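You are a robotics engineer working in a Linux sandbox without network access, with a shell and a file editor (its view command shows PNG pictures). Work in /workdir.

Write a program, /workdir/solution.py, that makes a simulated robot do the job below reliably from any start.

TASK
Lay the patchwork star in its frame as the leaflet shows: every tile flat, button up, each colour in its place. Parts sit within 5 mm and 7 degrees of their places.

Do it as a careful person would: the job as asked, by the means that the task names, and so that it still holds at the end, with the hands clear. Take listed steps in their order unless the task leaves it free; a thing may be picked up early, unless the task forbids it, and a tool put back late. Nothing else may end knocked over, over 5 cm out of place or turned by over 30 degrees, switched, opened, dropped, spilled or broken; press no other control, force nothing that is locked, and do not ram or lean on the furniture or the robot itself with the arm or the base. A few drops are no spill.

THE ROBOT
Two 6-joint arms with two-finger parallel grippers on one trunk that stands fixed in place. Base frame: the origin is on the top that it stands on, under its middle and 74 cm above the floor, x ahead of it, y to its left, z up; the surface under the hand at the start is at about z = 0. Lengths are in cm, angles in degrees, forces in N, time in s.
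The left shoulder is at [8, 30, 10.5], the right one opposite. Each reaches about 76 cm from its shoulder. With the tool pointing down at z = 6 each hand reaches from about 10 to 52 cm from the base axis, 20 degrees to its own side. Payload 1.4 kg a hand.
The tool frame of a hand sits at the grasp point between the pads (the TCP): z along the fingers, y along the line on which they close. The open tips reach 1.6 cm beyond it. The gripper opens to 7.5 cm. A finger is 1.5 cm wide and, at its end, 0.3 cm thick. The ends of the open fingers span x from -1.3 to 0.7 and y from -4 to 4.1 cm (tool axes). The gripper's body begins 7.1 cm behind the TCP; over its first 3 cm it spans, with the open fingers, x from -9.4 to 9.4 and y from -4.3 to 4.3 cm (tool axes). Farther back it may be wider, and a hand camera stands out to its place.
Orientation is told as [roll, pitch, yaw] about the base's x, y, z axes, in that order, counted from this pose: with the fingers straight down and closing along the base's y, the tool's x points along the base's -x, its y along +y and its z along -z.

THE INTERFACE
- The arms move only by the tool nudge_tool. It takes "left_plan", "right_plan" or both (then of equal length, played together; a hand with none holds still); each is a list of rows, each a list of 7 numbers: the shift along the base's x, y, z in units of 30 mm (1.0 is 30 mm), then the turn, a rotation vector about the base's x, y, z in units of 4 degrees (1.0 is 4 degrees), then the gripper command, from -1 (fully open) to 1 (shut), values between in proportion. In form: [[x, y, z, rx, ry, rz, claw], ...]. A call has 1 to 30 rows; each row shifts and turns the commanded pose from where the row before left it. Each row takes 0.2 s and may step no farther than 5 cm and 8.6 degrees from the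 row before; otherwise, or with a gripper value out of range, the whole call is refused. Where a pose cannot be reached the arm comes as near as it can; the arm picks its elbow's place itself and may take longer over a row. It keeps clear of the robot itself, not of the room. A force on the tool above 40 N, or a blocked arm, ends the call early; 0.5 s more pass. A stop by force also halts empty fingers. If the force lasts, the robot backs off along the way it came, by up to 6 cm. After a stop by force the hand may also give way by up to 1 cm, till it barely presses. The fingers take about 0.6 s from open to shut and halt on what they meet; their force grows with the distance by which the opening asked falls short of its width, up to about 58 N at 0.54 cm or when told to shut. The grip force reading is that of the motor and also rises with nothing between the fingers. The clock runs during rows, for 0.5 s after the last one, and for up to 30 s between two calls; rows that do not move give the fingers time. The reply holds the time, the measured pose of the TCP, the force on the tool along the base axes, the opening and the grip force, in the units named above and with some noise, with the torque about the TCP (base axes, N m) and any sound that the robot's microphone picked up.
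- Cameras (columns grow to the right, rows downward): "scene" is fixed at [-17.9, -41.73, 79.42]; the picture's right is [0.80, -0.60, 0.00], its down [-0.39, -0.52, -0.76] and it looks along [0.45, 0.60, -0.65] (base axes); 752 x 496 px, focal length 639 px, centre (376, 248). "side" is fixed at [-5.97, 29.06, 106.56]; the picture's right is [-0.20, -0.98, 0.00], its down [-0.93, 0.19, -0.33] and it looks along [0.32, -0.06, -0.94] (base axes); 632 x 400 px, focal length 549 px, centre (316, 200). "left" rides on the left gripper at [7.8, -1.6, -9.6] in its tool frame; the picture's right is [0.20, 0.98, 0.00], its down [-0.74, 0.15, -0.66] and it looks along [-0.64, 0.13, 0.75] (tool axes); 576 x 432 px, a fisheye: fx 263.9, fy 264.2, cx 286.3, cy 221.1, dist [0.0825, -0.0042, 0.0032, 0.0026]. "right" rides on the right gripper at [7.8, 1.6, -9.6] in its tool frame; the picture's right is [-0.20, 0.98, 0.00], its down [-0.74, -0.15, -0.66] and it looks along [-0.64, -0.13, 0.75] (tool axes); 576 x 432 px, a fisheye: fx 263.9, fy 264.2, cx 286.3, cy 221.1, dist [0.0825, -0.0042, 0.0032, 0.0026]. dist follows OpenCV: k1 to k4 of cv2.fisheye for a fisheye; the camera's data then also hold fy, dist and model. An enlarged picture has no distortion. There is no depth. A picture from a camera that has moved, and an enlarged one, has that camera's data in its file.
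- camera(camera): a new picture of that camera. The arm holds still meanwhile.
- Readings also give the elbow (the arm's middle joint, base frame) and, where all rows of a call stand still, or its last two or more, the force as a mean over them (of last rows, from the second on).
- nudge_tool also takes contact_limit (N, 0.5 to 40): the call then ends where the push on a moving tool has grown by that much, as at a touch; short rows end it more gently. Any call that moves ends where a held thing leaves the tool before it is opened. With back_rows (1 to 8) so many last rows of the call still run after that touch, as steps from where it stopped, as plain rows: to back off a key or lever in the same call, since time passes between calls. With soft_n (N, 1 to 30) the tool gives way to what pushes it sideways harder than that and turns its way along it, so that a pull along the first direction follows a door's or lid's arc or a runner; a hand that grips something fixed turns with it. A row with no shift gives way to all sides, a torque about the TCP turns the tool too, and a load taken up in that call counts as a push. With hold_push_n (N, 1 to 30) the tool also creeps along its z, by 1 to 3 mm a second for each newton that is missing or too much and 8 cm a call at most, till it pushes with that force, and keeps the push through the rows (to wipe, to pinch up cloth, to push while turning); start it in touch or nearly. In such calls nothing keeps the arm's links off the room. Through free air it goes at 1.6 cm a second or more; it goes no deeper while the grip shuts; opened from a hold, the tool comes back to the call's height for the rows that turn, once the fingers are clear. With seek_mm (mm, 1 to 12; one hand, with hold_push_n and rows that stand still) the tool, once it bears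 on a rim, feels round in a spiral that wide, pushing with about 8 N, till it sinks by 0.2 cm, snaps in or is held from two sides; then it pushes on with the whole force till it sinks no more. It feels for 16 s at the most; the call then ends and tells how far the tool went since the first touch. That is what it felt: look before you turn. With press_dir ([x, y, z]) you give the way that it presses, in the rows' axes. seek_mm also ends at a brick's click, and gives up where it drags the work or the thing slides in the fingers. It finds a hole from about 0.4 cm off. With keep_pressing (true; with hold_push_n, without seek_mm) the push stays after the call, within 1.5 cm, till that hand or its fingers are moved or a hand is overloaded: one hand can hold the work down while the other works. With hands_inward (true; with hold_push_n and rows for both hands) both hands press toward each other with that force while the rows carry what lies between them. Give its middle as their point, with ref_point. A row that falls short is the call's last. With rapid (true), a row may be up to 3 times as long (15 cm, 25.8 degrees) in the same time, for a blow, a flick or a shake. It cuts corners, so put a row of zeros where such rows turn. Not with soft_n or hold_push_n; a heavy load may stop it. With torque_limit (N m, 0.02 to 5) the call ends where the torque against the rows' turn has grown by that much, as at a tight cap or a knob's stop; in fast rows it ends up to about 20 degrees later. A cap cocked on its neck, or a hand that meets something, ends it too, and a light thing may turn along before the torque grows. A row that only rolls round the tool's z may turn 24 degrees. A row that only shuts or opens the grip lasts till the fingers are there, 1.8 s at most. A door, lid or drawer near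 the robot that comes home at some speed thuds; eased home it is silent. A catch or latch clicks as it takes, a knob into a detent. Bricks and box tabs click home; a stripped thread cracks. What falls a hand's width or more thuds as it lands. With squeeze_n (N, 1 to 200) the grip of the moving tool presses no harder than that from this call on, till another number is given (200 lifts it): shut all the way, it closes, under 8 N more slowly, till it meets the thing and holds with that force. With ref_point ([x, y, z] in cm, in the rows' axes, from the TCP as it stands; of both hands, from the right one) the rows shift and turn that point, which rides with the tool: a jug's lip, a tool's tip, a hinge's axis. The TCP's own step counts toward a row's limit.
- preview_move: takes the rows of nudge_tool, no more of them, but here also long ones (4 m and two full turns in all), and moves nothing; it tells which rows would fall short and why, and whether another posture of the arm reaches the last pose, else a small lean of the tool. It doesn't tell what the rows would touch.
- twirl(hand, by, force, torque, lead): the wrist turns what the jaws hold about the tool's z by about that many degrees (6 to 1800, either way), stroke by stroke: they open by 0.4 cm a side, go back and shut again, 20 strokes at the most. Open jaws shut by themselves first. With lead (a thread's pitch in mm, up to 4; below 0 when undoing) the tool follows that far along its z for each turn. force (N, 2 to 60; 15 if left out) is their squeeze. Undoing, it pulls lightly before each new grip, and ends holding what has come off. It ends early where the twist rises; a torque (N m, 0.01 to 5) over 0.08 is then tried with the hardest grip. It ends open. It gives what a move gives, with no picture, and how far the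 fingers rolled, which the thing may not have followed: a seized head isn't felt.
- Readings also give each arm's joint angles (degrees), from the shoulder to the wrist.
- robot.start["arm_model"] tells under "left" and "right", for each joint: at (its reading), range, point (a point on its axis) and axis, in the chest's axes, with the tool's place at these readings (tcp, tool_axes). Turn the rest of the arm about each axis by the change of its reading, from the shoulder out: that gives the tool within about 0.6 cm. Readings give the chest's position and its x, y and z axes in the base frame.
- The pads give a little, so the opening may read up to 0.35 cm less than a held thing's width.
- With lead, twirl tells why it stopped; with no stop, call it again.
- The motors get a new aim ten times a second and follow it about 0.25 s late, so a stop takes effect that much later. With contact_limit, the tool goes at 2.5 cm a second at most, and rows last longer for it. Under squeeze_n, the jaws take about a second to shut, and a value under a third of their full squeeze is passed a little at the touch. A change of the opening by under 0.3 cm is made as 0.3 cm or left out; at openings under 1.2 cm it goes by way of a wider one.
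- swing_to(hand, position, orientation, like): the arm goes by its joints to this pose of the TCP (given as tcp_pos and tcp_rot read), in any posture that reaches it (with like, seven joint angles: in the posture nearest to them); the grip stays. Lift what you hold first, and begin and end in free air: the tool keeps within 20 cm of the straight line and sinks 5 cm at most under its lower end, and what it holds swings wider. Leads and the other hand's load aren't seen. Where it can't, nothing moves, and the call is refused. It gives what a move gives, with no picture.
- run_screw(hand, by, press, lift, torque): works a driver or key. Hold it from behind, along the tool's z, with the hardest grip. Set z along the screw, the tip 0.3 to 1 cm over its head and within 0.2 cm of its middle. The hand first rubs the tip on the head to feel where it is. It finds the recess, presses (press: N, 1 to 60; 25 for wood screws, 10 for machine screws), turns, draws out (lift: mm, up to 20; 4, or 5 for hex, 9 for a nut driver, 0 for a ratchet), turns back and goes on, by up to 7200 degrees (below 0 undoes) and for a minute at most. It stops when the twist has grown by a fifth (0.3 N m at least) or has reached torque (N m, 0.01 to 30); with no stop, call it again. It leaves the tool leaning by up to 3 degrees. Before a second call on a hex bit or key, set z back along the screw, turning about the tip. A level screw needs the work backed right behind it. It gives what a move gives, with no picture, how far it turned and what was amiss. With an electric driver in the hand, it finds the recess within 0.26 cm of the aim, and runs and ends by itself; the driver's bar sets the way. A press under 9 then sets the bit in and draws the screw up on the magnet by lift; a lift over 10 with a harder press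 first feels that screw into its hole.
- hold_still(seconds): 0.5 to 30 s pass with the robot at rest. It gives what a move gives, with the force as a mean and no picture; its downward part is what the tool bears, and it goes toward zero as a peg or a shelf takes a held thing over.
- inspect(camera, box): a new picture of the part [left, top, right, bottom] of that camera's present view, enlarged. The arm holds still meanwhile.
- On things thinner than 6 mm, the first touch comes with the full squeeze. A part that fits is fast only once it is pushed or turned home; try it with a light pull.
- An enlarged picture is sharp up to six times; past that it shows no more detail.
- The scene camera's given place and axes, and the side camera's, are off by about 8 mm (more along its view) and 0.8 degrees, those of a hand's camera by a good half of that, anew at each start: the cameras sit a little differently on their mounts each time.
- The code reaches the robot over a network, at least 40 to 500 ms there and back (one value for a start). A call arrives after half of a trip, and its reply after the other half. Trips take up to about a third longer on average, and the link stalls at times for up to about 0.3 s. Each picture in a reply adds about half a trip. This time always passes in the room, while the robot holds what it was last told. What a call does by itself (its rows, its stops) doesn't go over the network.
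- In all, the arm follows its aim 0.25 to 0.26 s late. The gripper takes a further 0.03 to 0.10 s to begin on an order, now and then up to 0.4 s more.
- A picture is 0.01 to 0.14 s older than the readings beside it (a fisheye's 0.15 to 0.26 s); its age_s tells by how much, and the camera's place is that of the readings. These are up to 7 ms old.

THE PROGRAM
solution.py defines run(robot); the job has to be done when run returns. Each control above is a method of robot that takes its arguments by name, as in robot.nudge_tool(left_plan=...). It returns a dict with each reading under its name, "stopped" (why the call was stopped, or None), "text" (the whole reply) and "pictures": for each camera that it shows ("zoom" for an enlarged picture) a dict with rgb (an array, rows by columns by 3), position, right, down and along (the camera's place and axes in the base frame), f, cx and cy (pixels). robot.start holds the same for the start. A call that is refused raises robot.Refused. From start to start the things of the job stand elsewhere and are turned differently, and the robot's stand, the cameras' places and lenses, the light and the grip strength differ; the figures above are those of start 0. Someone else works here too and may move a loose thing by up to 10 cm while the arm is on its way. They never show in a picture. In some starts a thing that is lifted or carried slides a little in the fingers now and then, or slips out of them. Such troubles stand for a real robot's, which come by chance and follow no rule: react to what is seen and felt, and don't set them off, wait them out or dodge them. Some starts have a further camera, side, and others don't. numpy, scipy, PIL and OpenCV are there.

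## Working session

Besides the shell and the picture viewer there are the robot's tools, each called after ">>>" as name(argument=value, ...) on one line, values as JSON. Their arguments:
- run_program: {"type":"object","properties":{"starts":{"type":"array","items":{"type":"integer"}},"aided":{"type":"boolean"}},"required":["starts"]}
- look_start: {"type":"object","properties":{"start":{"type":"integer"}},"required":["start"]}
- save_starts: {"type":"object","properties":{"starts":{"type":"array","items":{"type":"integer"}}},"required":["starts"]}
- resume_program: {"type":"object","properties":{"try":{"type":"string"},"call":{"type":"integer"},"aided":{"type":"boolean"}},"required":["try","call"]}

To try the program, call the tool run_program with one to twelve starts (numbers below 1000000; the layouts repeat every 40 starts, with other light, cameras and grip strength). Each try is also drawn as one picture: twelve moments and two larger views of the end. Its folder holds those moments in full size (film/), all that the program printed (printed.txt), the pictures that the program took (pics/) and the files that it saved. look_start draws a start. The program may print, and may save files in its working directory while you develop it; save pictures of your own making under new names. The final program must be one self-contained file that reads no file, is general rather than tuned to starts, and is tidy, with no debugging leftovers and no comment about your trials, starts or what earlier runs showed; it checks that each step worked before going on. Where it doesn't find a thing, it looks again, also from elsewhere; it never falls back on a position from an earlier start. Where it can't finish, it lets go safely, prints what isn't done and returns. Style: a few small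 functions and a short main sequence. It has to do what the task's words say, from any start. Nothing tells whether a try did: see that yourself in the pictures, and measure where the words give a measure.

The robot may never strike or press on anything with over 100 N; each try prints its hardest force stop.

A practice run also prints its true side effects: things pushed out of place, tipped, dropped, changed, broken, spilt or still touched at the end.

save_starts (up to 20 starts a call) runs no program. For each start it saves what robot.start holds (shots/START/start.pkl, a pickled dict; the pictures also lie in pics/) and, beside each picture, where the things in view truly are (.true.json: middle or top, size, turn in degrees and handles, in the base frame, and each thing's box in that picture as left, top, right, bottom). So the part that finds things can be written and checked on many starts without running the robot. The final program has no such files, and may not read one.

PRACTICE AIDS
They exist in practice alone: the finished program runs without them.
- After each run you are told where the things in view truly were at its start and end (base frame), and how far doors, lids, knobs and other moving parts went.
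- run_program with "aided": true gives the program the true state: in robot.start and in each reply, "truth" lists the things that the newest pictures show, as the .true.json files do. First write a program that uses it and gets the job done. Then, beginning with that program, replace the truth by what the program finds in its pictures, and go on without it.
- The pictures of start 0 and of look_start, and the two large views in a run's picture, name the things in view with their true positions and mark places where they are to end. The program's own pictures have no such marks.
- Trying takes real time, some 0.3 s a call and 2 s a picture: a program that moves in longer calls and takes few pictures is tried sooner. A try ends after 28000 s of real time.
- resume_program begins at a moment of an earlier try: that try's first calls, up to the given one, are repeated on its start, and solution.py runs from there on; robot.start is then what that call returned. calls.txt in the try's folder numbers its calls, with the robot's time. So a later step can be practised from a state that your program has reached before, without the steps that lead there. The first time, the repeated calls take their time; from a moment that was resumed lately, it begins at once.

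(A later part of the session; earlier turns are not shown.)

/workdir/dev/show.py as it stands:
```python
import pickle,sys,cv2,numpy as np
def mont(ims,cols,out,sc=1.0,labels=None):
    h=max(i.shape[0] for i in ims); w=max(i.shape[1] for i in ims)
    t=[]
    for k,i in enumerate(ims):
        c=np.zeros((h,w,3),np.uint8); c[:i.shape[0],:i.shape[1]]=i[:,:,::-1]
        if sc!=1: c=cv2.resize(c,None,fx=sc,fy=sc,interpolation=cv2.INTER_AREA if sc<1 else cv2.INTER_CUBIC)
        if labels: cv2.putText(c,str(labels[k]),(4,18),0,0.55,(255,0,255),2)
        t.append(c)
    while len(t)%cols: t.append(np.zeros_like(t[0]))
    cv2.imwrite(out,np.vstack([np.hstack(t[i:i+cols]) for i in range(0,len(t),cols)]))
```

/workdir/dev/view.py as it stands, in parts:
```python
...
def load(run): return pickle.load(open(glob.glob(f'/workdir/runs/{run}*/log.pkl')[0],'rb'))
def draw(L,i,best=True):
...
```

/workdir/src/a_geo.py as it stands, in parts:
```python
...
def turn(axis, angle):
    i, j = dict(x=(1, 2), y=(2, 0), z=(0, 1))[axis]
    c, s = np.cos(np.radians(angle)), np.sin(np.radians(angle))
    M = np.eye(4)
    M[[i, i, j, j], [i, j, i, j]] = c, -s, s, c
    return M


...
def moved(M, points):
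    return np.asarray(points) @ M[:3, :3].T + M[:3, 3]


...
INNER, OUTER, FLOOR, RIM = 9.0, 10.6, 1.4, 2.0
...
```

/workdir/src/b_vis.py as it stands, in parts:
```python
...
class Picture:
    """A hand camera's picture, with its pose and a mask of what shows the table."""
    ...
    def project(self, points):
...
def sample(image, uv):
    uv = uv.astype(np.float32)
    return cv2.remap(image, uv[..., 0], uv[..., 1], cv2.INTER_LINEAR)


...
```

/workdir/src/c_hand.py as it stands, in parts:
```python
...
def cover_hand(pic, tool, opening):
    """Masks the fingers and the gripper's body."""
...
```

```bash
cd /workdir; cat src/e_task.py src/z_dev.py; cat dev/only.py dev/view.py dev/lib.py
```

```text
# ---------------------------------------------------------------- the table

LEANS, RELAY_COST, FARTHEST = (0, 8, 16, 24), 6.5, 51.5
GRIPS = [Record(cost=(lean / 10) ** 2,
                pose=flat(0, 0, 1.8 + 0.012 * lean, yaw) @ turn('y', -lean) @ DOWN @ shift(0.3, 0, -0.95))
         for lean in LEANS for yaw in range(0, 360, 15)]


class Table:
    """What is known of the frame, of the tiles laid in it and of the loose ones."""

    def __init__(self, robot):
        self.arms = [Arm(robot, 'left'), Arm(robot, 'right')]
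        self.frame, self.laid, self.loose = None, {}, []

    def use(self, arm):
        for other in self.arms:
            if other is not arm:
                other.park()
        return arm

    def open_slots(self, kind):
        return [slot for slot in SLOTS if slot[0] == kind and slot not in self.laid]

    def known(self, kind):
        return [tile for tile in self.loose if tile.kind == kind]

    def missing(self, kind):
        return len(self.open_slots(kind)) - len(self.known(kind))

    def look_over(self, spot):
        """A picture from high above a spot, by the nearer arm; None if that can't get there."""
        arm = min(self.arms, key=lambda a: apart(a.base, spot))
        x, y = spot[:2, 3] - arm.base[:2, 3]
        tool = arm.base @ turn('z', np.degrees(np.arctan2(y, x))) @ shift(np.clip(np.hypot(x, y), 18, 38), 0, 4.5) @ DOWN
        if self.use(arm).reaches(tool):
            arm.claw = -1
            arm.travel(tool)
            return arm.look()

    def see_frame(self, pic, slack=(1, 1, 0.8, 2, 2, 4)):
        """Finds the frame and the laid tiles in a picture; gives how well each of these tiles fits."""
        riders = [(slot[0], pose) for slot, pose in self.laid.items()]

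        def guesses():
            if self.frame is not None:
                yield self.frame
            yield from candidates(pic, 'frame', flat(*pic.pose[:2, 3], 0, 0) if self.frame is None else self.frame, 22)

        for guess in guesses():
            found = fit(pic, 'frame', guess, slack, 1.2, riders)
            found = fit(pic, 'frame', found.pose, slack, 0.35, riders)
            DEV_fit(pic, 'frame', guess, found, quality('frame', found.shares[0]))  # DEV
            if quality('frame', found.shares[0]) > 0.6:
                self.frame, fits = found.pose, {}
                for slot, pose, shares in zip(list(self.laid), found.riders, found.shares[1:]):
                    fits[slot] = quality(slot[0], shares)
                    if fits[slot] > 0.6:
                        self.laid[slot] = pose
                return fits
        raise Trouble('the frame is not to be seen')

    def note_tiles(self, pic, spot, kinds):
        """Adds the loose tiles that a picture shows around a spot."""
        laid = [Record(kind=slot[0], pose=self.frame @ pose) for slot, pose in self.laid.items()]
        for kind in kinds:
            for tile in tiles_near(pic, kind, flat(*spot[:2, 3], 0.4, 0), 24):
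                same = [other for other in self.loose if overlap(tile, other)]
                if (tile.pose[0, 3] < FARTHEST and all(other.score < tile.score for other in same)
                        and not any(other.kind == kind and apart(other.pose, tile.pose) < 1.5 for other in laid)):
                    self.loose = [other for other in self.loose if not overlap(tile, other)] + [tile]

    def find_frame(self):
        for x, y in product((32, 22, 40), (8, -8, 24, -24, 40, -40)):
            try:
                pic = self.look_over(shift(x, y))
                if pic:
                    return self.see_frame(pic)
            except Trouble:
                continue
        raise Trouble('the frame is not to be found')

    def search(self, kinds, near):
        """Looks over the table, from the spots near on outward, till no tile of these kinds is missing."""
        spots = [arm.base @ turn('z', angle * arm.sign) @ shift(radius)
                 for arm in self.arms for radius, angles in ((19, (-90, -45, 0, 45, 90)), (36, (-50, -25, 0, 30, 60)))
                 for angle in angles]
        spots = [spot for spot in spots if abs(spot[1, 3] - self.frame[1, 3]) < 52]
        for spot in near + sorted(spots, key=lambda spot: min(apart(spot, other) for other in near)):
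            pic = self.look_over(spot)
            if pic:
                self.note_tiles(pic, spot, [kind for kind in kinds if self.open_slots(kind)])
            DEV_log('search', spot[:2, 3], [self.missing(kind) for kind in kinds])  # DEV
            if all(self.missing(kind) <= 0 for kind in kinds):
                break


# ---------------------------------------------------------------- planning


def grip_costs(arms, poses):
    """For each arm and grip, how awkward it is to hold a tile at all of these poses."""
    return np.array([[max(arm.strain(pose @ grip.pose) for pose in poses) for grip in GRIPS] for arm in arms])


def slot_costs(table, slot):
    route = [table.frame @ SLOTS[slot] @ step for step in ROUTE[slot[0]]]
    return grip_costs(table.arms, [shift(z=1) @ route[0], route[-1]])


def ways_to_take(arms, kind, pose):
    """The poses that a lying tile can be taken to have, each with its costs."""
    turns = [pose @ turn('z', angle) for angle in range(0, 360, SYMMETRY[kind])]
    return turns, np.array([grip_costs(arms, [shift(z=0.3) @ M]) + [grip.cost for grip in GRIPS] for M in turns])


def best_move(arms, turns, costs):
    way, arm, grip = np.unravel_index(np.argmin(costs), costs.shape)
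    return Record(cost=costs.min(), arm=arms[arm], start=turns[way], grip=GRIPS[grip].pose)


def plan(table, kind):
    """Shares the open slots of a kind among its loose tiles, and gives the move to be made next."""
    tiles, slots = table.known(kind), table.open_slots(kind)
    ends = [slot_costs(table, slot) for slot in slots]
    starts = [ways_to_take(table.arms, kind, tile.pose) for tile in tiles]
    moves = [[best_move(table.arms, turns, costs + end) for end in ends] for turns, costs in starts]
    pairs = zip(*linear_sum_assignment([[min(move.cost, RELAY_COST) for move in row] for row in moves]))
    i, j = min(pairs, key=lambda p: (apart(tiles[p[0]].pose, table.frame) > 13, moves[p[0]][p[1]].cost))
    move = moves[i][j]
    move.tile, move.slot = tiles[i], slots[j]
    return move


# ---------------------------------------------------------------- handling tiles

HOVER = shift(z=4.6)


def check_hold(arm):
    if not 0.8 < arm.opening < 1.9:
        raise Trouble(f'the {arm.held.kind} tile is not held by its button')


def take(table, move):
    """Picks a tile up by its button. Gives False, with the tile noted anew, if it lies elsewhere."""
    arm, kind = table.use(move.arm), move.tile.kind
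    arm.claw = -1
    arm.travel(HOVER @ move.start @ move.grip)
    table.loose = [tile for tile in table.loose if tile is not move.tile]
    pic = arm.look()
    tile = tile_at(pic, kind, move.start, (1, 1, 0.8, 2.5, 2.5, 8), 0.8) or next(iter(tiles_near(pic, kind, move.start, 3)), None)
    if tile is None:
        raise Trouble(f'the {kind} tile is no longer where it lay')
    if not np.isfinite(arm.strain(tile.pose @ move.grip)) and mismatch(tile.pose, move.start) > 1.5:
        table.loose.append(tile)
        return False
    arm.claw = 1 - 2 * NARROW / WIDE
    arm.go(shift(z=2.5) @ tile.pose @ move.grip, tries=1)
    arm.go(shift(z=0.3) @ tile.pose @ move.grip, 0.25, tries=2)
    tile = tile_at(arm.zoom(kind, tile.pose), kind, tile.pose, (0.4, 0.4, 0.3, 1.5, 1.5, 3))
    if tile is None:
        raise Trouble(f'the {kind} tile is not under the fingers')
    arm.go(tile.pose @ move.grip, 0.12)
    arm.held = Record(kind=kind, pose=inv(arm.tool) @ tile.pose, source=tile.pose)
    arm.grip(0)
    check_hold(arm)
    arm.go(HOVER @ arm.tool, tries=1)
    check_hold(arm)
    return True


def see_held(arm, pic):
    """Finds how the tile sits in the fingers, and masks it."""
    check_hold(arm)
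    kind, guess = arm.held.kind, arm.tool @ arm.held.pose
    tile = (tile_at(pic, kind, guess, (0.2, 0.2, 0.2, 2, 2, 3), 0.4) or tile_at(pic, kind, guess, (0.5, 0.5, 0.5, 8, 8, 15), 1)
            or next(iter(tiles_near(pic, kind, guess, 1.5, (0.5, 0.5, 0.5, 8, 8, 8))), None))
    if tile is None:
        raise Trouble(f'the {kind} tile is not to be seen in the hand')
    pic.clear = free_of(pic, [(kind, tile.pose)])[0]
    return tile.pose


def sight(table, arm, slack):
    """Finds the frame and the held tile in one picture; looks closer if the tile has slid."""
    pic = arm.look()
    if mismatch(see_held(arm, pic), arm.tool @ arm.held.pose) > 0.25:
        arm.held.pose = inv(arm.tool) @ see_held(arm, arm.zoom(arm.held.kind, arm.tool @ arm.held.pose))
    table.see_frame(pic, slack)


def let_go(arm):
    arm.ease()
    arm.grip(2.8)
    arm.held = None
    arm.go(HOVER @ arm.tool, tries=1)


def lay(table, arm, slot):
    """Sets the held tile into its slot, and lets go once it lies flat there."""
    kind, route, near = slot[0], ROUTE[slot[0]], (0.3, 0.3, 0.15, 0.6, 0.6, 1)

    def tool(step, lift=0.):
        return table.frame @ shift(z=lift) @ SLOTS[slot] @ step @ inv(arm.held.pose)

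    above, low = 4 - route[0][2, 3], 1.2 if kind != 'pink' else 0.6
    for _ in range(4):
        arm.travel(tool(route[0], above))
        arm.held.pose = inv(arm.tool) @ see_held(arm, arm.zoom(kind, arm.tool @ arm.held.pose))
        sight(table, arm, (1, 1, 0.8, 2, 2, 4))
        if mismatch(arm.tool, arm.forward(arm.solve(tool(route[0], above)))) > 2.5:
            continue
        arm.go(tool(route[0], above - 1), 0.2, tries=2)
        arm.go(tool(route[0], low), 0.15, tries=3)
        sight(table, arm, near)
        arm.go(tool(route[0], low), 0.08)
        arm.go(tool(route[0]), 0.1, tries=2, pace=0.3)
        for step in route[1:]:
            arm.go(tool(step), 0.05, tries=2, pace=0.2, learn=False)
        sight(table, arm, near)
        pose = inv(table.frame) @ arm.tool @ arm.held.pose
        DEV_log('seat', slot, to_vector(inv(SLOTS[slot]) @ pose))  # DEV
        highest = moved(pose, at_height(SHAPE[kind], 0))[:, 2].max() - FLOOR
        if highest < 0.45 and apart(pose, SLOTS[slot]) < 0.35:
            let_go(arm)
            table.laid[slot] = flat(*pose[:2, 3], FLOOR, yaw_of(pose))
            fits = table.see_frame(arm.look())
            DEV_log('laid', slot, fits[slot], to_vector(inv(SLOTS[slot]) @ table.laid[slot]))  # DEV
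            return
        arm.go(tool(route[0], above), tries=1)
    raise Trouble(f'the {kind} tile does not go into its place')


def put_down(arm, pose):
    """Sets the held tile on a free spot."""
    arm.travel(HOVER @ pose @ inv(arm.held.pose))
    check_hold(arm)
    arm.go(shift(z=1.2) @ pose @ inv(arm.held.pose), 0.2, tries=2)
    arm.go(shift(z=-0.1) @ pose @ inv(arm.held.pose), 0.1, tries=2, learn=False)
    let_go(arm)


def clear_hands(table):
    """Puts back what is still held, and lifts the open hands."""
    for arm in table.arms:
        if arm.held and 0.8 < arm.opening < 1.9:
            table.loose.append(Record(kind=arm.held.kind, pose=arm.held.source, score=0.5))
            put_down(arm, arm.held.source)
        elif arm.held or arm.tool[2, 3] < 6:
            let_go(arm)


def lay_all(table, kind):
    """Lays all tiles of one kind, looking again after each mishap."""
    near, mishaps = [table.frame], 0
    while table.open_slots(kind):
        try:
            if table.missing(kind) > 0:
                table.search([kind], near)
            if not table.known(kind):
                raise Trouble(f'no {kind} tile is to be found')
            move = plan(table, kind)
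            DEV_log('plan', move.slot, move.arm.side, move.cost, to_vector(move.start)[[0, 1, 2, 5]], move.arm.inverse(move.start @ move.grip)[3:])  # DEV
            near = [move.start, table.frame]
            if not np.isfinite(move.cost):
                raise Trouble(f'a {kind} tile is out of reach')
            if take(table, move):
                lay(table, move.arm, move.slot)
        except Trouble as trouble:
            DEV_log('TROUBLE', trouble)  # DEV
            mishaps += 1
            clear_hands(table)
            if mishaps > 6:
                raise


def run(robot):
    table = Table(robot)
    try:
        table.find_frame()
        table.search(list(NOMINAL), [shift(y=side) @ table.frame for side in (27, -27)])
        for kind in NOMINAL:
            lay_all(table, kind)
    except Trouble as trouble:
        print(f'Not done: {trouble}. Still open:', [slot[0] for slot in SLOTS if slot not in table.laid])
    for arm in table.arms:
        arm.park()

import pickle, time, traceback
DEBUG = {}
LOG = []; TXT = []; STATE = dict(npic=0, t=0, calls=0)
np.set_printoptions(suppress=True, linewidth=220, precision=2)
def DEV_log(*a):
    line = f"[{STATE['calls']} p{STATE['npic']-1} t{STATE['t']:.0f}] " + ' '.join(f'{x:.2f}' if isinstance(x, float) else str(x) for x in a)
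    TXT.append(line)
    if a[0] == 'TROUBLE': print(line)
def DEV_move(arm, reply):
    STATE['t'] = reply['time_s']
    extra = [k + ':' + str(v) for k, v in reply.items() if ' ' in k and not any(w in k for w in ('joint angles', 'chest', 'allow', 'mean force'))]
    if extra or reply['stopped']: DEV_log('EXTRA', reply['stopped'], extra)
    LOG.append(dict(what='move', call=STATE['calls'], side=arm.side, cmd=arm.command.copy(), q=arm.joints.copy(), tool=arm.tool, lead=arm.lead.copy(), opening=arm.opening, force=reply[arm.side + '_wrist_force'], text=reply['text'] if extra else ''))
def DEV_go(arm, tool):
    LOG.append(dict(what='go', call=STATE['calls'], side=arm.side, err=np.r_[arm.tool[:3, 3] - tool[:3, 3], to_vector(arm.tool @ inv(tool))[3:]]))
def DEV_pic(arm, data, pic):
    pic.index = STATE['npic']; STATE['npic'] += 1
    LOG.append(dict(what='pic', index=pic.index, call=STATE['calls'], side=arm.side, jpg=cv2.imencode('.jpg', data['rgb'], [1, 98, cv2.IMWRITE_JPEG_SAMPLING_FACTOR, cv2.IMWRITE_JPEG_SAMPLING_FACTOR_444])[1], data={k: v for k, v in data.items() if k != 'rgb'},
                    pose=pic.pose, tool=arm.tool, opening=arm.opening, balance=arm.balance, truth=STATE.get('truth')))
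def DEV_fit(pic, kind, guess, found, score):
    LOG.append(dict(what='fit', index=pic.index, kind=kind, guess=guess, pose=found.pose, riders=found.riders, shares=found.shares, score=score,
                    uv=np.float32(DEBUG['uv']), shown=DEBUG['seen'].shown, good=DEBUG['good']))
class Spy:
    def __init__(s, robot): s.r = robot
    def __getattr__(s, k):
        v = getattr(s.r, k)
        if k in ('start', 'Refused'): return v
        def f(**kw):
            STATE['calls'] += 1; rep = v(**kw)
            if 'truth' in rep: STATE['truth'] = rep['truth']
            return rep
        return f
_run = run
def run(robot):
    t0 = time.time()
    try: _run(Spy(robot))
    except Exception: TXT.append(traceback.format_exc()); print(TXT[-1])
    pickle.dump(LOG, open('log.pkl', 'wb')); open('log.txt', 'w').write('\n'.join(TXT) + '\n')
    print('real', int(time.time() - t0), 'pics', STATE['npic'])
_lay_all = lay_all
def lay_all(table, kind):
    if kind in ('yellow',): _lay_all(table, kind)
import sys,glob,pickle,cv2,numpy as np
from show import mont
def load(run): return pickle.load(open(glob.glob(f'/workdir/runs/{run}*/log.pkl')[0],'rb'))
def draw(L,i,best=True):
    p=[l for l in L if l['what']=='pic' and l['index']==i][0]; im=cv2.imdecode(p['jpg'],1); lab=f"{i}{p['side'][0]}"
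    F=[l for l in L if l['what']=='fit' and l['index']==i]
    keep=[f for f in F if f['score']>0.55]+[f for k,f in enumerate(F) if f['score']<=0.55 and f['kind'] not in [g['kind'] for g in F[:k]] and len(F)<16]
    for f in keep:
        for q,s,g in zip(f['uv'],f['shown'],f['good']):
            if abs(q).max()<3000: cv2.circle(im,tuple(np.int32(q*16)),14,(0,255,0) if g else (255,0,0) if s else (0,0,255),-1,cv2.LINE_AA,4)
        lab+=' %s%.2f'%(f['kind'][0],f['score'])
    return im,lab[:56]
if __name__=='__main__':
    L=load(sys.argv[1]); idx=[j for a in sys.argv[2].split(',') for j in (range(int(a.split('-')[0]),int(a.split('-')[-1])+1))]
    R=[draw(L,i) for i in idx]; cols=int(sys.argv[3]) if len(sys.argv)>3 else 3
    mont([r[0] for r in R],cols,'/workdir/out/a.png',float(sys.argv[4]) if len(sys.argv)>4 else 1,[r[1] for r in R])
import sys,glob,pickle,json,time
DEBUG={}
for f in sorted(glob.glob('/workdir/src/[a-y]_*.py')): exec(compile(open(f).read(),f,'exec'))
from show import mont
np.set_printoptions(suppress=True,linewidth=220,precision=2)
def overlay(pic,sc=1,im=None):
    d=DEBUG
    if im is None:
        im=np.uint8(np.clip(pic.rgb*(0.6+0.4*pic.clear[...,None]),0,255)); im=cv2.resize(im,None,fx=sc,fy=sc,interpolation=cv2.INTER_CUBIC)
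    for p,q,s,g in zip(d['uv'],d['seen'].uv,d['seen'].shown,d['good']):
        if abs(p).max()>3000: continue
        cv2.circle(im,tuple(np.int32(((p+0.5)*sc-0.5)*16)),16,(0,255,0) if g else (255,0,0) if s else (0,0,255),-1,cv2.LINE_AA,4)
    return im
def truth(s):
    th={}
    for f in glob.glob(f'/workdir/shots/{s}/pics/*.true.json'):
        for t in json.load(open(f))['things']: th[tuple(t['centre'])]=t
    return list(th.values())
DOWN4=np.diag([-1.,1,-1,1])
def toolof(d,side):
    r=d[side+'_tcp_rot']; return shift(*d[side+'_tcp_pos'])@turn('z',r[2])@turn('y',r[1])@turn('x',r[0])@DOWN4
def mountof(data,d,side):
    p=Picture(data); p.pose=inv(toolof(d,side))@p.pose; p.rgb=60*np.log(np.clip(p.rgb,20,140))
    r=fit(p,'finger',np.eye(4),[.5,.5,.5,.4,.4,.4],1.2,edges=finger_edges(d[side+'_gripper_width']))
    return inv(r.pose)@p.pose
def prep(data,d,side,mount):
    p=Picture(data); t=toolof(d,side); p.pose=t@mount; cover_hand(p,t,d[side+'_gripper_width']); return p
```

```bash
cd /workdir; ls -la runs/008_start6 runs/008_start6/pics | head -40; cat runs/008_start6/log.txt; head -30 runs/008_start6/calls.txt; cat runs/008_start6/printed.txt; nproc; free -g
```

```text
runs/008_start6:
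total 14816
drwxr-xr-x  4 agent agent     4096 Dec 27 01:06 .
drwxr-xr-x 10 agent agent     4096 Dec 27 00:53 ..
-rw-r--r--  1 agent agent     5783 Jan  1  1970 calls.txt
drwxr-xr-x  2 agent agent     4096 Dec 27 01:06 film
-rw-r--r--  1 agent agent  1632782 Jan  1  1970 film.png
-rw-r--r--  1 agent agent 13455879 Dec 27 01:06 log.pkl
-rw-r--r--  1 agent agent     1971 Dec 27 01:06 log.txt
drwxr-xr-x  2 agent agent     4096 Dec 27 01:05 pics
-rw-r--r--  1 agent agent      632 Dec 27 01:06 printed.txt
-rw-r--r--  1 agent agent    41625 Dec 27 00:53 solution.py

runs/008_start6/pics:
total 33620
drwxr-xr-x 2 agent agent   4096 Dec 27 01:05 .
drwxr-xr-x 4 agent agent   4096 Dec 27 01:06 ..
-rw-r--r-- 1 agent agent    272 Jan  1  1970 000_left.json
-rw-r--r-- 1 agent agent 340556 Jan  1  1970 000_left.png
-rw-r--r-- 1 agent agent    271 Jan  1  1970 000_right.json
-rw-r--r-- 1 agent agent 409660 Jan  1  1970 000_right.png
-rw-r--r-- 1 agent agent    194 Jan  1  1970 000_scene.json
-rw-r--r-- 1 agent agent 659556 Jan  1  1970 000_scene.png
-rw-r--r-- 1 agent agent    194 Jan  1  1970 000_side.json
-rw-r--r-- 1 agent agent 423386 Jan  1  1970 000_side.png
-rw-r--r-- 1 agent agent    271 Jan  1  1970 005_left.json
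-rw-r--r-- 1 agent agent 382445 Jan  1  1970 005_left.png
-rw-r--r-- 1 agent agent    272 Jan  1  1970 011_right.json
-rw-r--r-- 1 agent agent 417479 Jan  1  1970 011_right.png
-rw-r--r-- 1 agent agent    272 Jan  1  1970 016_left.json
-rw-r--r-- 1 agent agent 347525 Jan  1  1970 016_left.png
-rw-r--r-- 1 agent agent    271 Jan  1  1970 021_right.json
-rw-r--r-- 1 agent agent 407063 Jan  1  1970 021_right.png
-rw-r--r-- 1 agent agent    272 Jan  1  1970 025_right.json
-rw-r--r-- 1 agent agent 408710 Jan  1  1970 025_right.png
-rw-r--r-- 1 agent agent    270 Jan  1  1970 030_left.json
-rw-r--r-- 1 agent agent 347163 Jan  1  1970 030_left.png
-rw-r--r-- 1 agent agent    270 Jan  1  1970 034_left.json
-rw-r--r-- 1 agent agent 372494 Jan  1  1970 034_left.png
-rw-r--r-- 1 agent agent    270 Jan  1  1970 039_right.json
[12 p4 t30] search [25.16 25.89] [4, 1, 4, 4, 0]
[16 p5 t39] search [ 25.16 -28.11] [0, 1, 0, 1, 0]
[19 p6 t44] search [ 25. -30.] [0, 1, 0, 0, 0]
[23 p7 t53] search [25. 30.] [0, 1, 0, 0, 0]
[26 p8 t59] search [19.44 16.56] [0, 1, 0, 0, 0]
[30 p9 t71] search [ 19.44 -16.56] [0, 1, 0, 0, 0]
[33 p10 t79] search [ 19.44 -43.44] [0, 1, 0, 0, 0]
[36 p11 t87] search [ 42. -30.] [0, 1, 0, 0, 0]
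[40 p12 t98] search [42. 30.] [0, 1, 0, 0, 0]
[43 p13 t103] search [38.63 14.79] [0, 1, 0, 0, 0]
[46 p14 t111] search [19.44 43.44] [0, 0, 0, 0, 0]
[46 p14 t111] plan ('yellow', 1) right 0.01 [ 41.48 -36.64   0.54  -2.18] [-13.88  -0.26  -6.04]
[77 p22 t166] seat ('yellow', 1) [-0.28 -0.08  0.43  1.08 -0.12  0.04]
[97 p29 t193] seat ('yellow', 1) [-0.26 -0.18  0.42  0.84  0.    0.08]
[101 p30 t199] laid ('yellow', 1) 0.78 [-0.04 -0.24  0.    0.    0.   -0.53]
[101 p30 t199] plan ('yellow', 2) right 0.06 [ 26.74 -29.79   0.15  85.41] [-23.24  -1.38 -17.97]
[127 p39 t244] TROUBLE the frame is not to be seen
[134 p39 t261] plan ('yellow', 2) right 0.06 [ 26.96 -29.03   0.35  86.01] [-24.1   -0.43 -18.47]
[146 p44 t280] TROUBLE the yellow tile is not to be seen in the hand
[153 p44 t297] plan ('yellow', 2) right 0.07 [ 26.64 -29.01   0.35  86.48] [-24.09  -0.31 -18.02]
[165 p49 t315] TROUBLE the yellow tile is not to be seen in the hand
[172 p49 t332] plan ('yellow', 2) right 0.07 [ 26.58 -29.09   0.38  86.62] [-23.95  -0.3  -17.72]
[184 p54 t351] TROUBLE the yellow tile is not to be seen in the hand
[191 p54 t368] plan ('yellow', 2) right 0.08 [ 26.54 -29.08   0.41  87.18] [-23.89  -0.35 -17.3 ]
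[203 p59 t387] TROUBLE the frame is not to be seen
[210 p59 t404] plan ('yellow', 2) right 0.07 [ 26.62 -29.09   0.4   87.3 ] [-23.99  -0.35 -17.19]
[222 p64 t423] TROUBLE the yellow tile is not to be seen in the hand
[230 p64 t441] plan ('yellow', 2) right 0.07 [ 26.7  -29.08   0.36  87.57] [-24.03  -0.35 -16.98]
[259 p73 t485] TROUBLE the frame is not to be seen
1 4.0 s nudge_tool
2 4.2 s preview_move
3 8.4 s nudge_tool
4 8.7 s camera
5 14.3 s nudge_tool
6 14.5 s preview_move
7 20.1 s nudge_tool
8 20.3 s camera
9 26.4 s nudge_tool
10 26.6 s preview_move
11 30.0 s nudge_tool
12 30.2 s camera
13 35.9 s nudge_tool
14 36.1 s preview_move
15 39.4 s nudge_tool
16 39.7 s camera
17 42.9 s preview_move
18 44.5 s nudge_tool
19 44.7 s camera
20 49.8 s nudge_tool
21 50.0 s preview_move
22 52.8 s nudge_tool
23 53.0 s camera
24 55.8 s preview_move
25 59.4 s nudge_tool
26 59.6 s camera
27 66.5 s nudge_tool
28 66.7 s preview_move
29 71.3 s nudge_tool
30 71.5 s camera
[127 p39 t244] TROUBLE the frame is not to be seen
[146 p44 t280] TROUBLE the yellow tile is not to be seen in the hand
[165 p49 t315] TROUBLE the yellow tile is not to be seen in the hand
[184 p54 t351] TROUBLE the yellow tile is not to be seen in the hand
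[203 p59 t387] TROUBLE the frame is not to be seen
[222 p64 t423] TROUBLE the yellow tile is not to be seen in the hand
[259 p73 t485] TROUBLE the frame is not to be seen
Not done: the frame is not to be seen. Still open: ['yellow', 'yellow', 'yellow', 'white', 'white', 'white', 'white', 'red', 'red', 'red', 'red', 'blue', 'blue', 'blue', 'blue', 'pink']
real 799 pics 74
2
               total        used        free      shared  buff/cache   available
Mem:               3           0           3           0           0           3
Swap:              0           0           0
```

View /workdir/start0/pics/000_side.png

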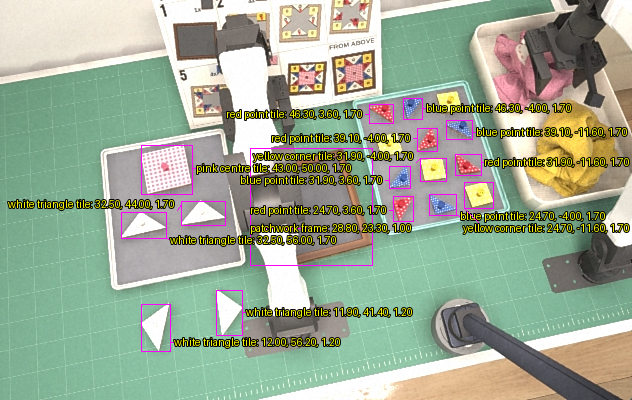

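```bash
cd /workdir/dev; cat show.py; python - <<'E'
import view,cv2
from show import mont
L=view.load('008')
P={l['index']:l for l in L if l['what']=='pic'}
for i in range(14,46): print(i,P[i]['side'],P[i]['call'],cv2.imdecode(P[i]['jpg'],1).shape,round(P[i]['data']['f']),P[i]['opening'],P[i]['balance'].round(2),P[i]['data'].get('age_s'))
ims=[cv2.imdecode(P[i]['jpg'],1) for i in (16,17,18,20,22,44)]
mont(ims,3,'/workdir/out/a.png',1,[str(i) for i in (16,17,18,20,22,44)])
E
```

```text
import pickle,sys,cv2,numpy as np
def mont(ims,cols,out,sc=1.0,labels=None):
    h=max(i.shape[0] for i in ims); w=max(i.shape[1] for i in ims)
    t=[]
    for k,i in enumerate(ims):
        c=np.zeros((h,w,3),np.uint8); c[:i.shape[0],:i.shape[1]]=i[:,:,::-1]
        if sc!=1: c=cv2.resize(c,None,fx=sc,fy=sc,interpolation=cv2.INTER_AREA if sc<1 else cv2.INTER_CUBIC)
        if labels: cv2.putText(c,str(labels[k]),(4,18),0,0.55,(255,0,255),2)
        t.append(c)
    while len(t)%cols: t.append(np.zeros_like(t[0]))
    cv2.imwrite(out,np.vstack([np.hstack(t[i:i+cols]) for i in range(0,len(t),cols)]))
14 left 46 (432, 576, 3) 264 7.5 [0.99 0.99 1.01] 0.247
15 right 49 (432, 576, 3) 264 7.5 [0.94 0.98 1.09] 0.211
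16 right 53 (576, 576, 3) 888 3.6 [0.94 0.98 1.09] 0.22
17 right 60 (576, 576, 3) 878 1.21 [0.94 0.98 1.09] 0.226
18 right 61 (432, 576, 3) 264 1.21 [0.97 0.97 1.08] 0.214
19 right 67 (432, 576, 3) 264 1.21 [0.96 0.99 1.06] 0.216
20 right 68 (576, 576, 3) 854 1.21 [0.96 0.99 1.06] 0.208
21 right 76 (432, 576, 3) 264 1.21 [0.95 0.99 1.07] 0.211
22 right 77 (576, 576, 3) 854 1.21 [0.95 0.99 1.07] 0.209
23 right 80 (576, 576, 3) 860 1.21 [0.95 0.99 1.07] 0.209
24 right 81 (432, 576, 3) 264 1.21 [0.95 0.99 1.08] 0.207
25 right 82 (576, 576, 3) 855 1.21 [0.95 0.99 1.08] 0.219
26 right 87 (432, 576, 3) 264 1.21 [0.94 0.98 1.1 ] 0.209
27 right 88 (576, 576, 3) 855 1.21 [0.94 0.98 1.1 ] 0.217
28 right 96 (432, 576, 3) 264 1.21 [0.94 0.97 1.11] 0.211
29 right 97 (576, 576, 3) 855 1.21 [0.94 0.97 1.11] 0.219
30 right 101 (432, 576, 3) 264 2.79 [0.97 0.97 1.06] 0.207
31 right 103 (432, 576, 3) 264 7.5 [0.97 0.97 1.07] 0.199
32 right 106 (576, 576, 3) 880 3.6 [0.97 0.97 1.07] 0.204
33 right 112 (576, 576, 3) 877 1.18 [0.97 0.97 1.07] 0.208
34 right 113 (432, 576, 3) 264 1.18 [0.93 0.97 1.11] 0.206
35 right 114 (576, 576, 3) 858 1.18 [0.93 0.97 1.11] 0.227
36 right 117 (432, 576, 3) 264 1.18 [0.95 0.97 1.1 ] 0.222
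37 right 118 (576, 576, 3) 852 1.18 [0.95 0.97 1.1 ] 0.207
38 right 126 (432, 576, 3) 264 1.18 [0.93 0.97 1.11] 0.213
39 right 127 (576, 576, 3) 858 1.18 [0.93 0.97 1.11] 0.211
40 right 136 (432, 576, 3) 264 7.5 [0.96 0.99 1.06] 0.198
41 right 139 (576, 576, 3) 892 3.6 [0.96 0.99 1.06] 0.199
42 right 144 (576, 576, 3) 875 1.18 [0.96 0.99 1.06] 0.198
43 right 145 (432, 576, 3) 264 1.18 [0.92 0.96 1.15] 0.216
44 right 146 (576, 576, 3) 850 1.18 [0.92 0.96 1.15] 0.215
45 right 155 (432, 576, 3) 264 7.44 [0.97 0.97 1.07] 0.196
```

View /workdir/out/a.png

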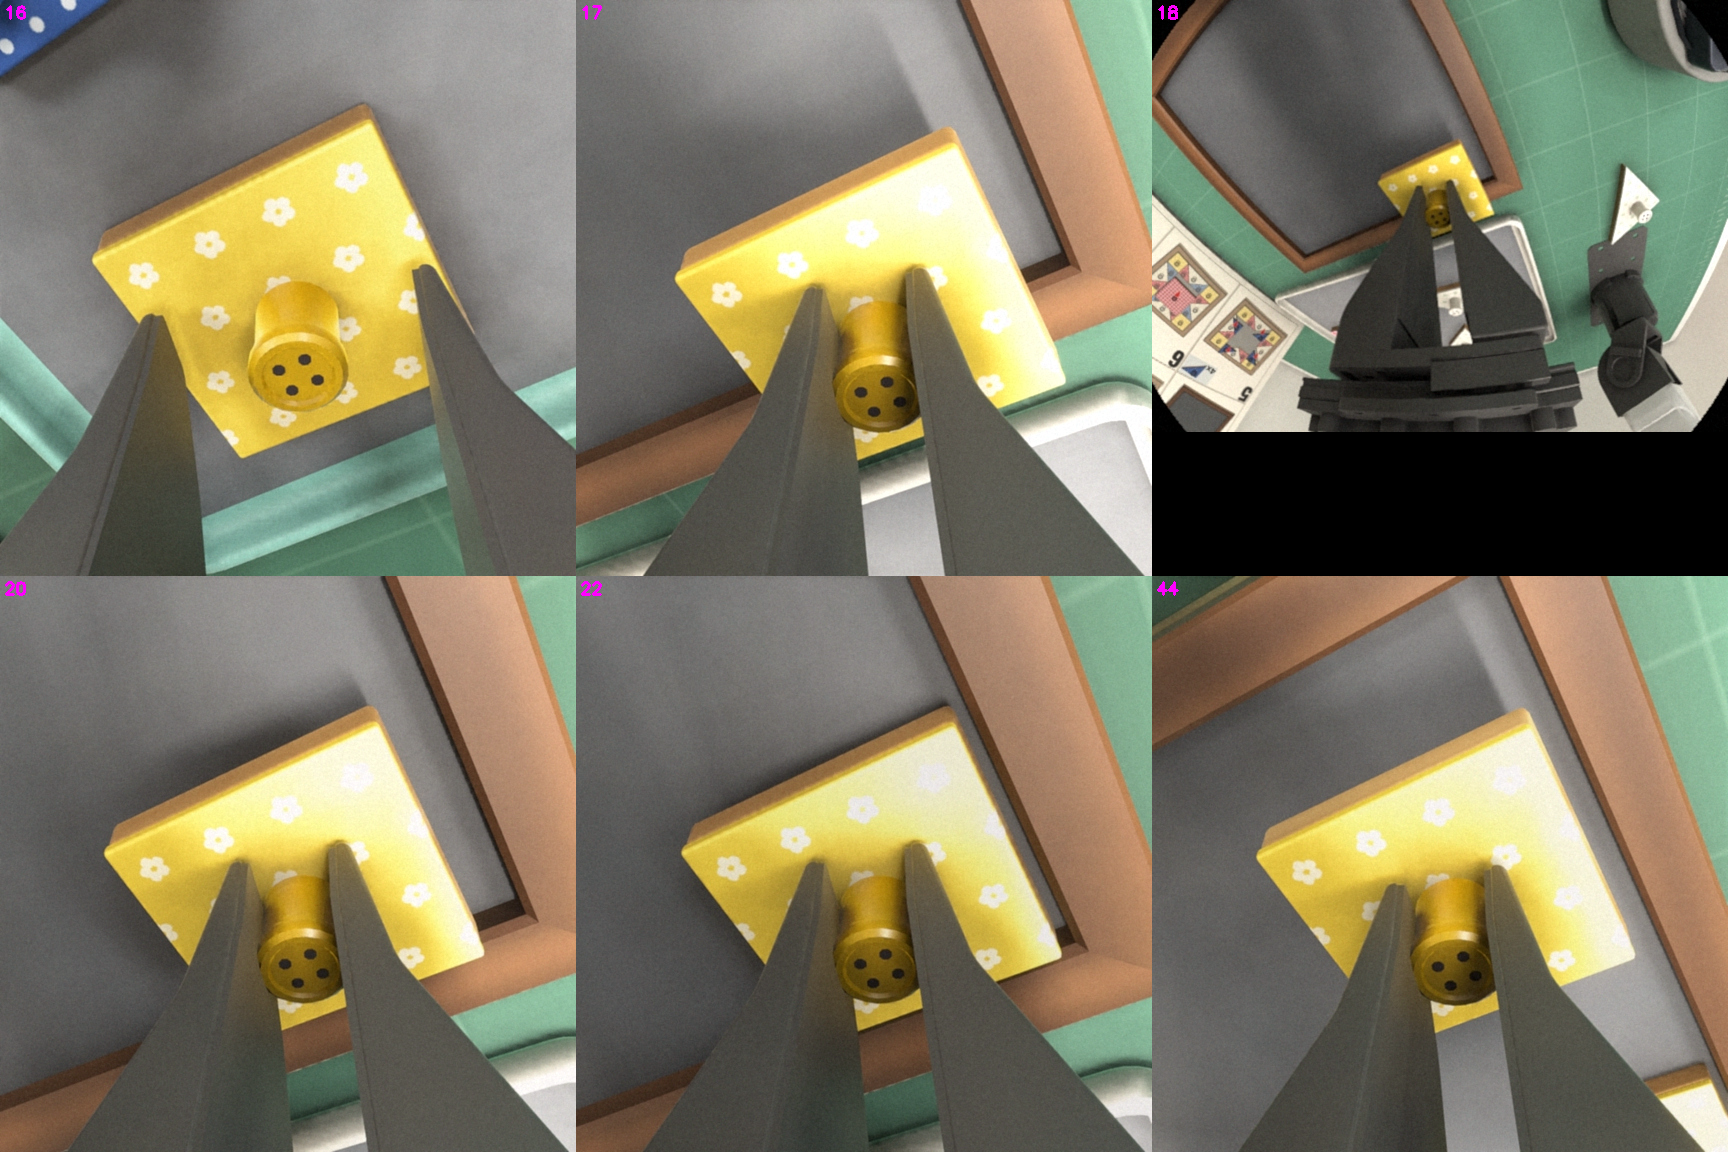

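```bash
cd /workdir/dev; python - <<'E'
import view,cv2
from show import mont
L=view.load('008')
P={l['index']:l for l in L if l['what']=='pic'}
ims=[cv2.imdecode(P[i]['jpg'],1) for i in (2,38)]+[view.draw(L,i)[0] for i in (2,38)]
mont(ims,2,'/workdir/out/a.png',1.5,['2','38','2','38'])
for l in L:
    if l['what']=='fit' and l['index'] in (2,38) and l['kind']=='frame': print(l['index'],l['score'],l['shares'][0].T.round(2))
E
```

```text
2 0.18188458728999268 [[0.69 0.67 0.63 0.93 0.74 0.77 0.63 1.  ]
 [0.67 0.   0.59 0.92 0.74 0.76 0.61 0.96]]
2 0.4866422210581457 [[1.   0.17 0.   0.72 0.   0.17 1.   0.7 ]
 [0.41 0.08 0.   0.64 0.   0.   0.3  0.67]]
38 0.3818753273965427 [[0.63 0.06 1.   1.   0.6  0.   0.63 1.  ]
 [0.58 0.   0.94 0.29 0.57 0.   0.6  0.8 ]]
38 0.3818753273965427 [[0.63 0.06 1.   1.   0.6  0.   0.63 1.  ]
 [0.58 0.   0.94 0.29 0.57 0.   0.6  0.8 ]]
38 0.4246260069044879 [[0.37 1.   0.22 0.   0.   0.7  0.43 0.  ]
 [0.07 0.67 0.07 0.   0.   0.39 0.   0.  ]]
```

View /workdir/out/a.png

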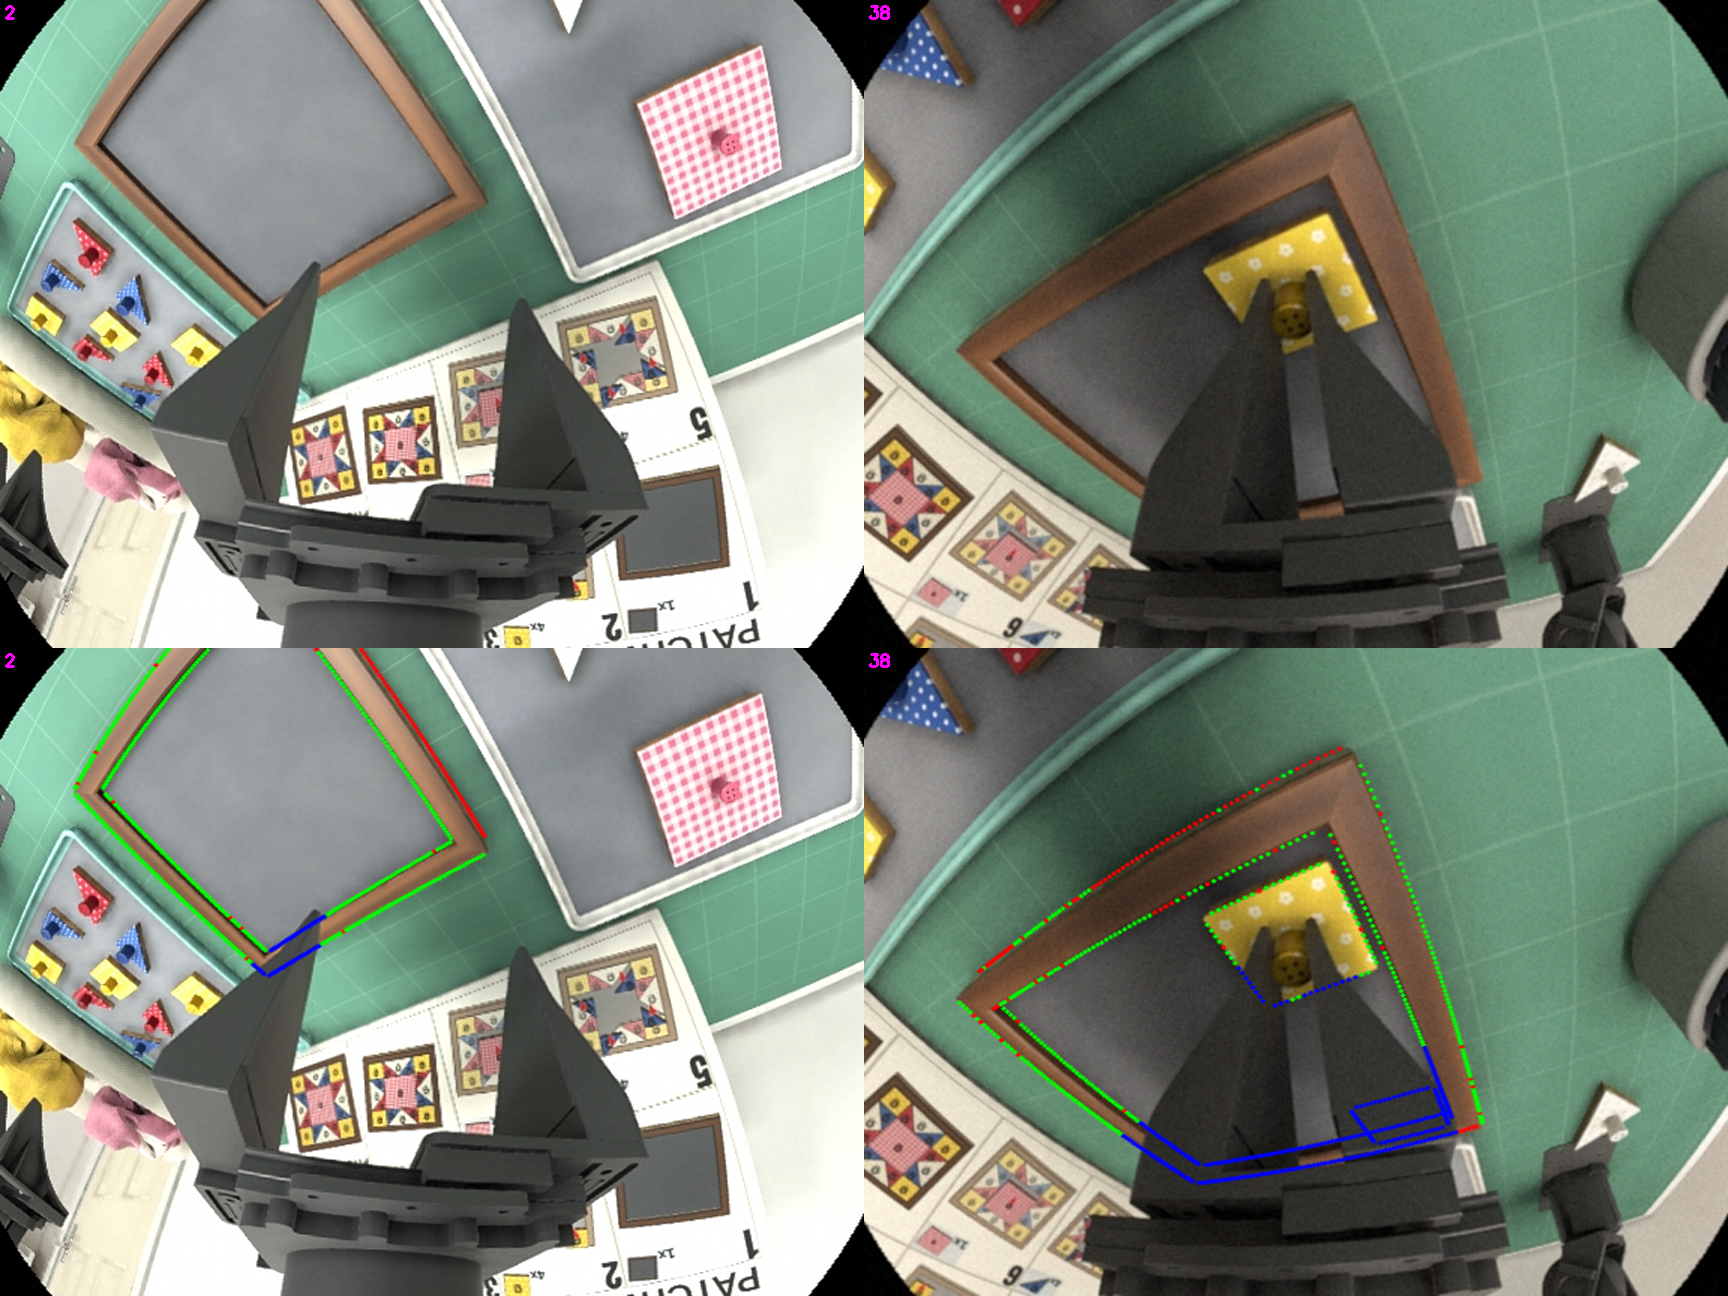

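```bash
cd /workdir/dev; cat > rep.py <<'E'
from lib import *
import view
def DEV_fit(*a): pass
import lib; lib.DEV_fit=DEV_fit
def picof(L,i):
    p=[l for l in L if l['what']=='pic' and l['index']==i][0]
    pic=Picture(dict(p['data'],rgb=cv2.imdecode(p['jpg'],1))); pic.pose=p['pose']; pic.rgb=np.float32(pic.rgb*p['balance']); cover_hand(pic,p['tool'],p['opening']); pic.tool=p['tool']; pic.index=i; pic.truth=p['truth']
    return pic
def fits(L,i,kind=None): return [l for l in L if l['what']=='fit' and l['index']==i and kind in (None,l['kind'])]
E
python - <<'E'
from rep import *
L=view.load('008')
for i in (2,38,36,34,3,30,18):
    pic=picof(L,i); F=fits(L,i,'frame')
    if not F: continue
    F=F[0]['pose']; eye=(inv(F)@pic.pose)[:3,3]; print(i,eye)
    for k in range(4):
        R=F@turn('z',90*k); e=(inv(R)@pic.pose)[:3,3]
        if e[0]>OUTER:
            print(' near side',k,e)
            for z in np.arange(2.6,-1.01,-0.3):
                pts=moved(R,[(OUTER,y,z) for y in np.arange(-8,8,0.25)]); uv=pic.project(pts)[None]; ok=sample(pic.clear,uv)>0
                print('   %.1f'%z,np.median(sample(pic.rgb,uv)[ok],0).round(),uv[0,32].round(1))
E
ls ../runs/008_start6/film; cat ../shots/6/pics/000_left.true.json | python -m json.tool | head -60
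```

```text
2 [-0.21 14.11 25.33]
 near side 1 [14.11  0.21 25.33]
   2.6 [114.  89.  72.] [260.3  36.7]
   2.3 [99. 80. 63.] [260.8  36.4]
   2.0 [91. 78. 61.] [261.2  36. ]
   1.7 [91. 83. 65.] [261.7  35.7]
   1.4 [95. 93. 74.] [262.1  35.4]
   1.1 [97. 99. 81.] [262.5  35. ]
   0.8 [ 97. 104.  86.] [262.9  34.7]
   0.5 [ 92. 107.  88.] [263.3  34.4]
   0.2 [ 88. 106.  88.] [263.7  34.1]
   -0.1 [ 84. 106.  90.] [264.1  33.8]
   -0.4 [ 81. 108.  92.] [264.5  33.5]
   -0.7 [ 81. 109.  94.] [264.8  33.2]
   -1.0 [ 82. 113.  97.] [265.2  33. ]
38 [-10.12 -12.47  13.47]
 near side 3 [ 12.47 -10.12  13.47]
   2.6 [83. 62. 48.] [136.8 178.4]
   2.3 [75. 60. 48.] [139.3 175.5]
   2.0 [63. 55. 45.] [141.8 172.6]
   1.7 [58. 56. 45.] [144.3 169.9]
   1.4 [60. 61. 49.] [146.7 167.3]
   1.1 [64. 68. 57.] [149.  164.8]
   0.8 [64. 71. 59.] [151.2 162.3]
   0.5 [61. 68. 59.] [153.4 159.9]
   0.2 [53. 66. 59.] [155.6 157.6]
   -0.1 [49. 67. 59.] [157.7 155.4]
   -0.4 [47. 64. 59.] [159.7 153.2]
   -0.7 [46. 63. 60.] [161.7 151.1]
   -1.0 [45. 63. 59.] [163.6 149.1]
36 [ -9.84 -12.21  14.47]
 near side 3 [12.21 -9.84 14.47]
   2.6 [90. 63. 50.] [146.9 168.1]
   2.3 [91. 63. 50.] [149.3 165.6]
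   2.0 [90. 63. 51.] [151.7 163.1]
   1.7 [86. 61. 48.] [154.  160.8]
   1.4 [80. 60. 46.] [156.2 158.5]
   1.1 [76. 57. 44.] [158.4 156.3]
   0.8 [71. 56. 45.] [160.5 154.2]
   0.5 [67. 57. 45.] [162.5 152.1]
   0.2 [66. 60. 47.] [164.6 150.1]
   -0.1 [66. 64. 52.] [166.5 148.2]
   -0.4 [68. 68. 57.] [168.4 146.3]
   -0.7 [67. 70. 59.] [170.3 144.5]
   -1.0 [63. 69. 60.] [172.1 142.8]
34 [ -9.63 -13.37  17.53]
 near side 3 [13.37 -9.63 17.53]
   2.6 [82. 60. 48.] [166.8 153.1]
   2.3 [84. 61. 49.] [168.4 151.1]
   2.0 [83. 61. 48.] [169.9 149.1]
   1.7 [81. 60. 47.] [171.4 147.1]
   1.4 [75. 59. 45.] [172.9 145.2]
   1.1 [65. 53. 41.] [174.3 143.4]
   0.8 [60. 54. 41.] [175.7 141.6]
   0.5 [61. 59. 47.] [177.  139.9]
   0.2 [65. 65. 53.] [178.4 138.2]
   -0.1 [66. 68. 58.] [179.7 136.6]
   -0.4 [65. 70. 60.] [180.9 135. ]
   -0.7 [59. 70. 60.] [182.1 133.4]
   -1.0 [55. 69. 60.] [183.4 131.9]
3 [  0.17 -10.52  24.01]
30 [-10.29   0.91  18.22]
18 [-9.56 -0.71 17.15]
00_0s.png
01_26s.png
02_56s.png
03_87s.png
04_112s.png
05_145s.png
06_171s.png
07_217s.png
08_269s.png
09_340s.png
10_423s.png
11_508s.png
{
    "time_s": 0.0,
    "things": [
        {
            "name": "patchwork frame",
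            "centre": [
                24.9,
                -1.3,
                1.0
            ],
            "size": [
                21.2,
                21.2,
                2.0
            ],
            "yaw": -89.0,
            "tilt": 0,
            "foot_top_z": [
                0.0,
                2.0
            ],
            "box": [
                -34,
                -92,
                132,
                99
            ]
        },
        {
            "name": "pink centre tile",
            "centre": [
                38.0,
                25.0,
                1.7
            ],
            "size": [
                8.9,
                8.9,
                2.4
            ],
            "yaw": -87.0,
            "tilt": 0,
            "foot_top_z": [
                0.5,
                2.9
            ],
            "box": [
                172,
                36,
                305,
                160
            ]
        },
        {
            "name": "red point tile",
            "centre": [
                19.7,
                -21.4,
                1.7
            ],
```

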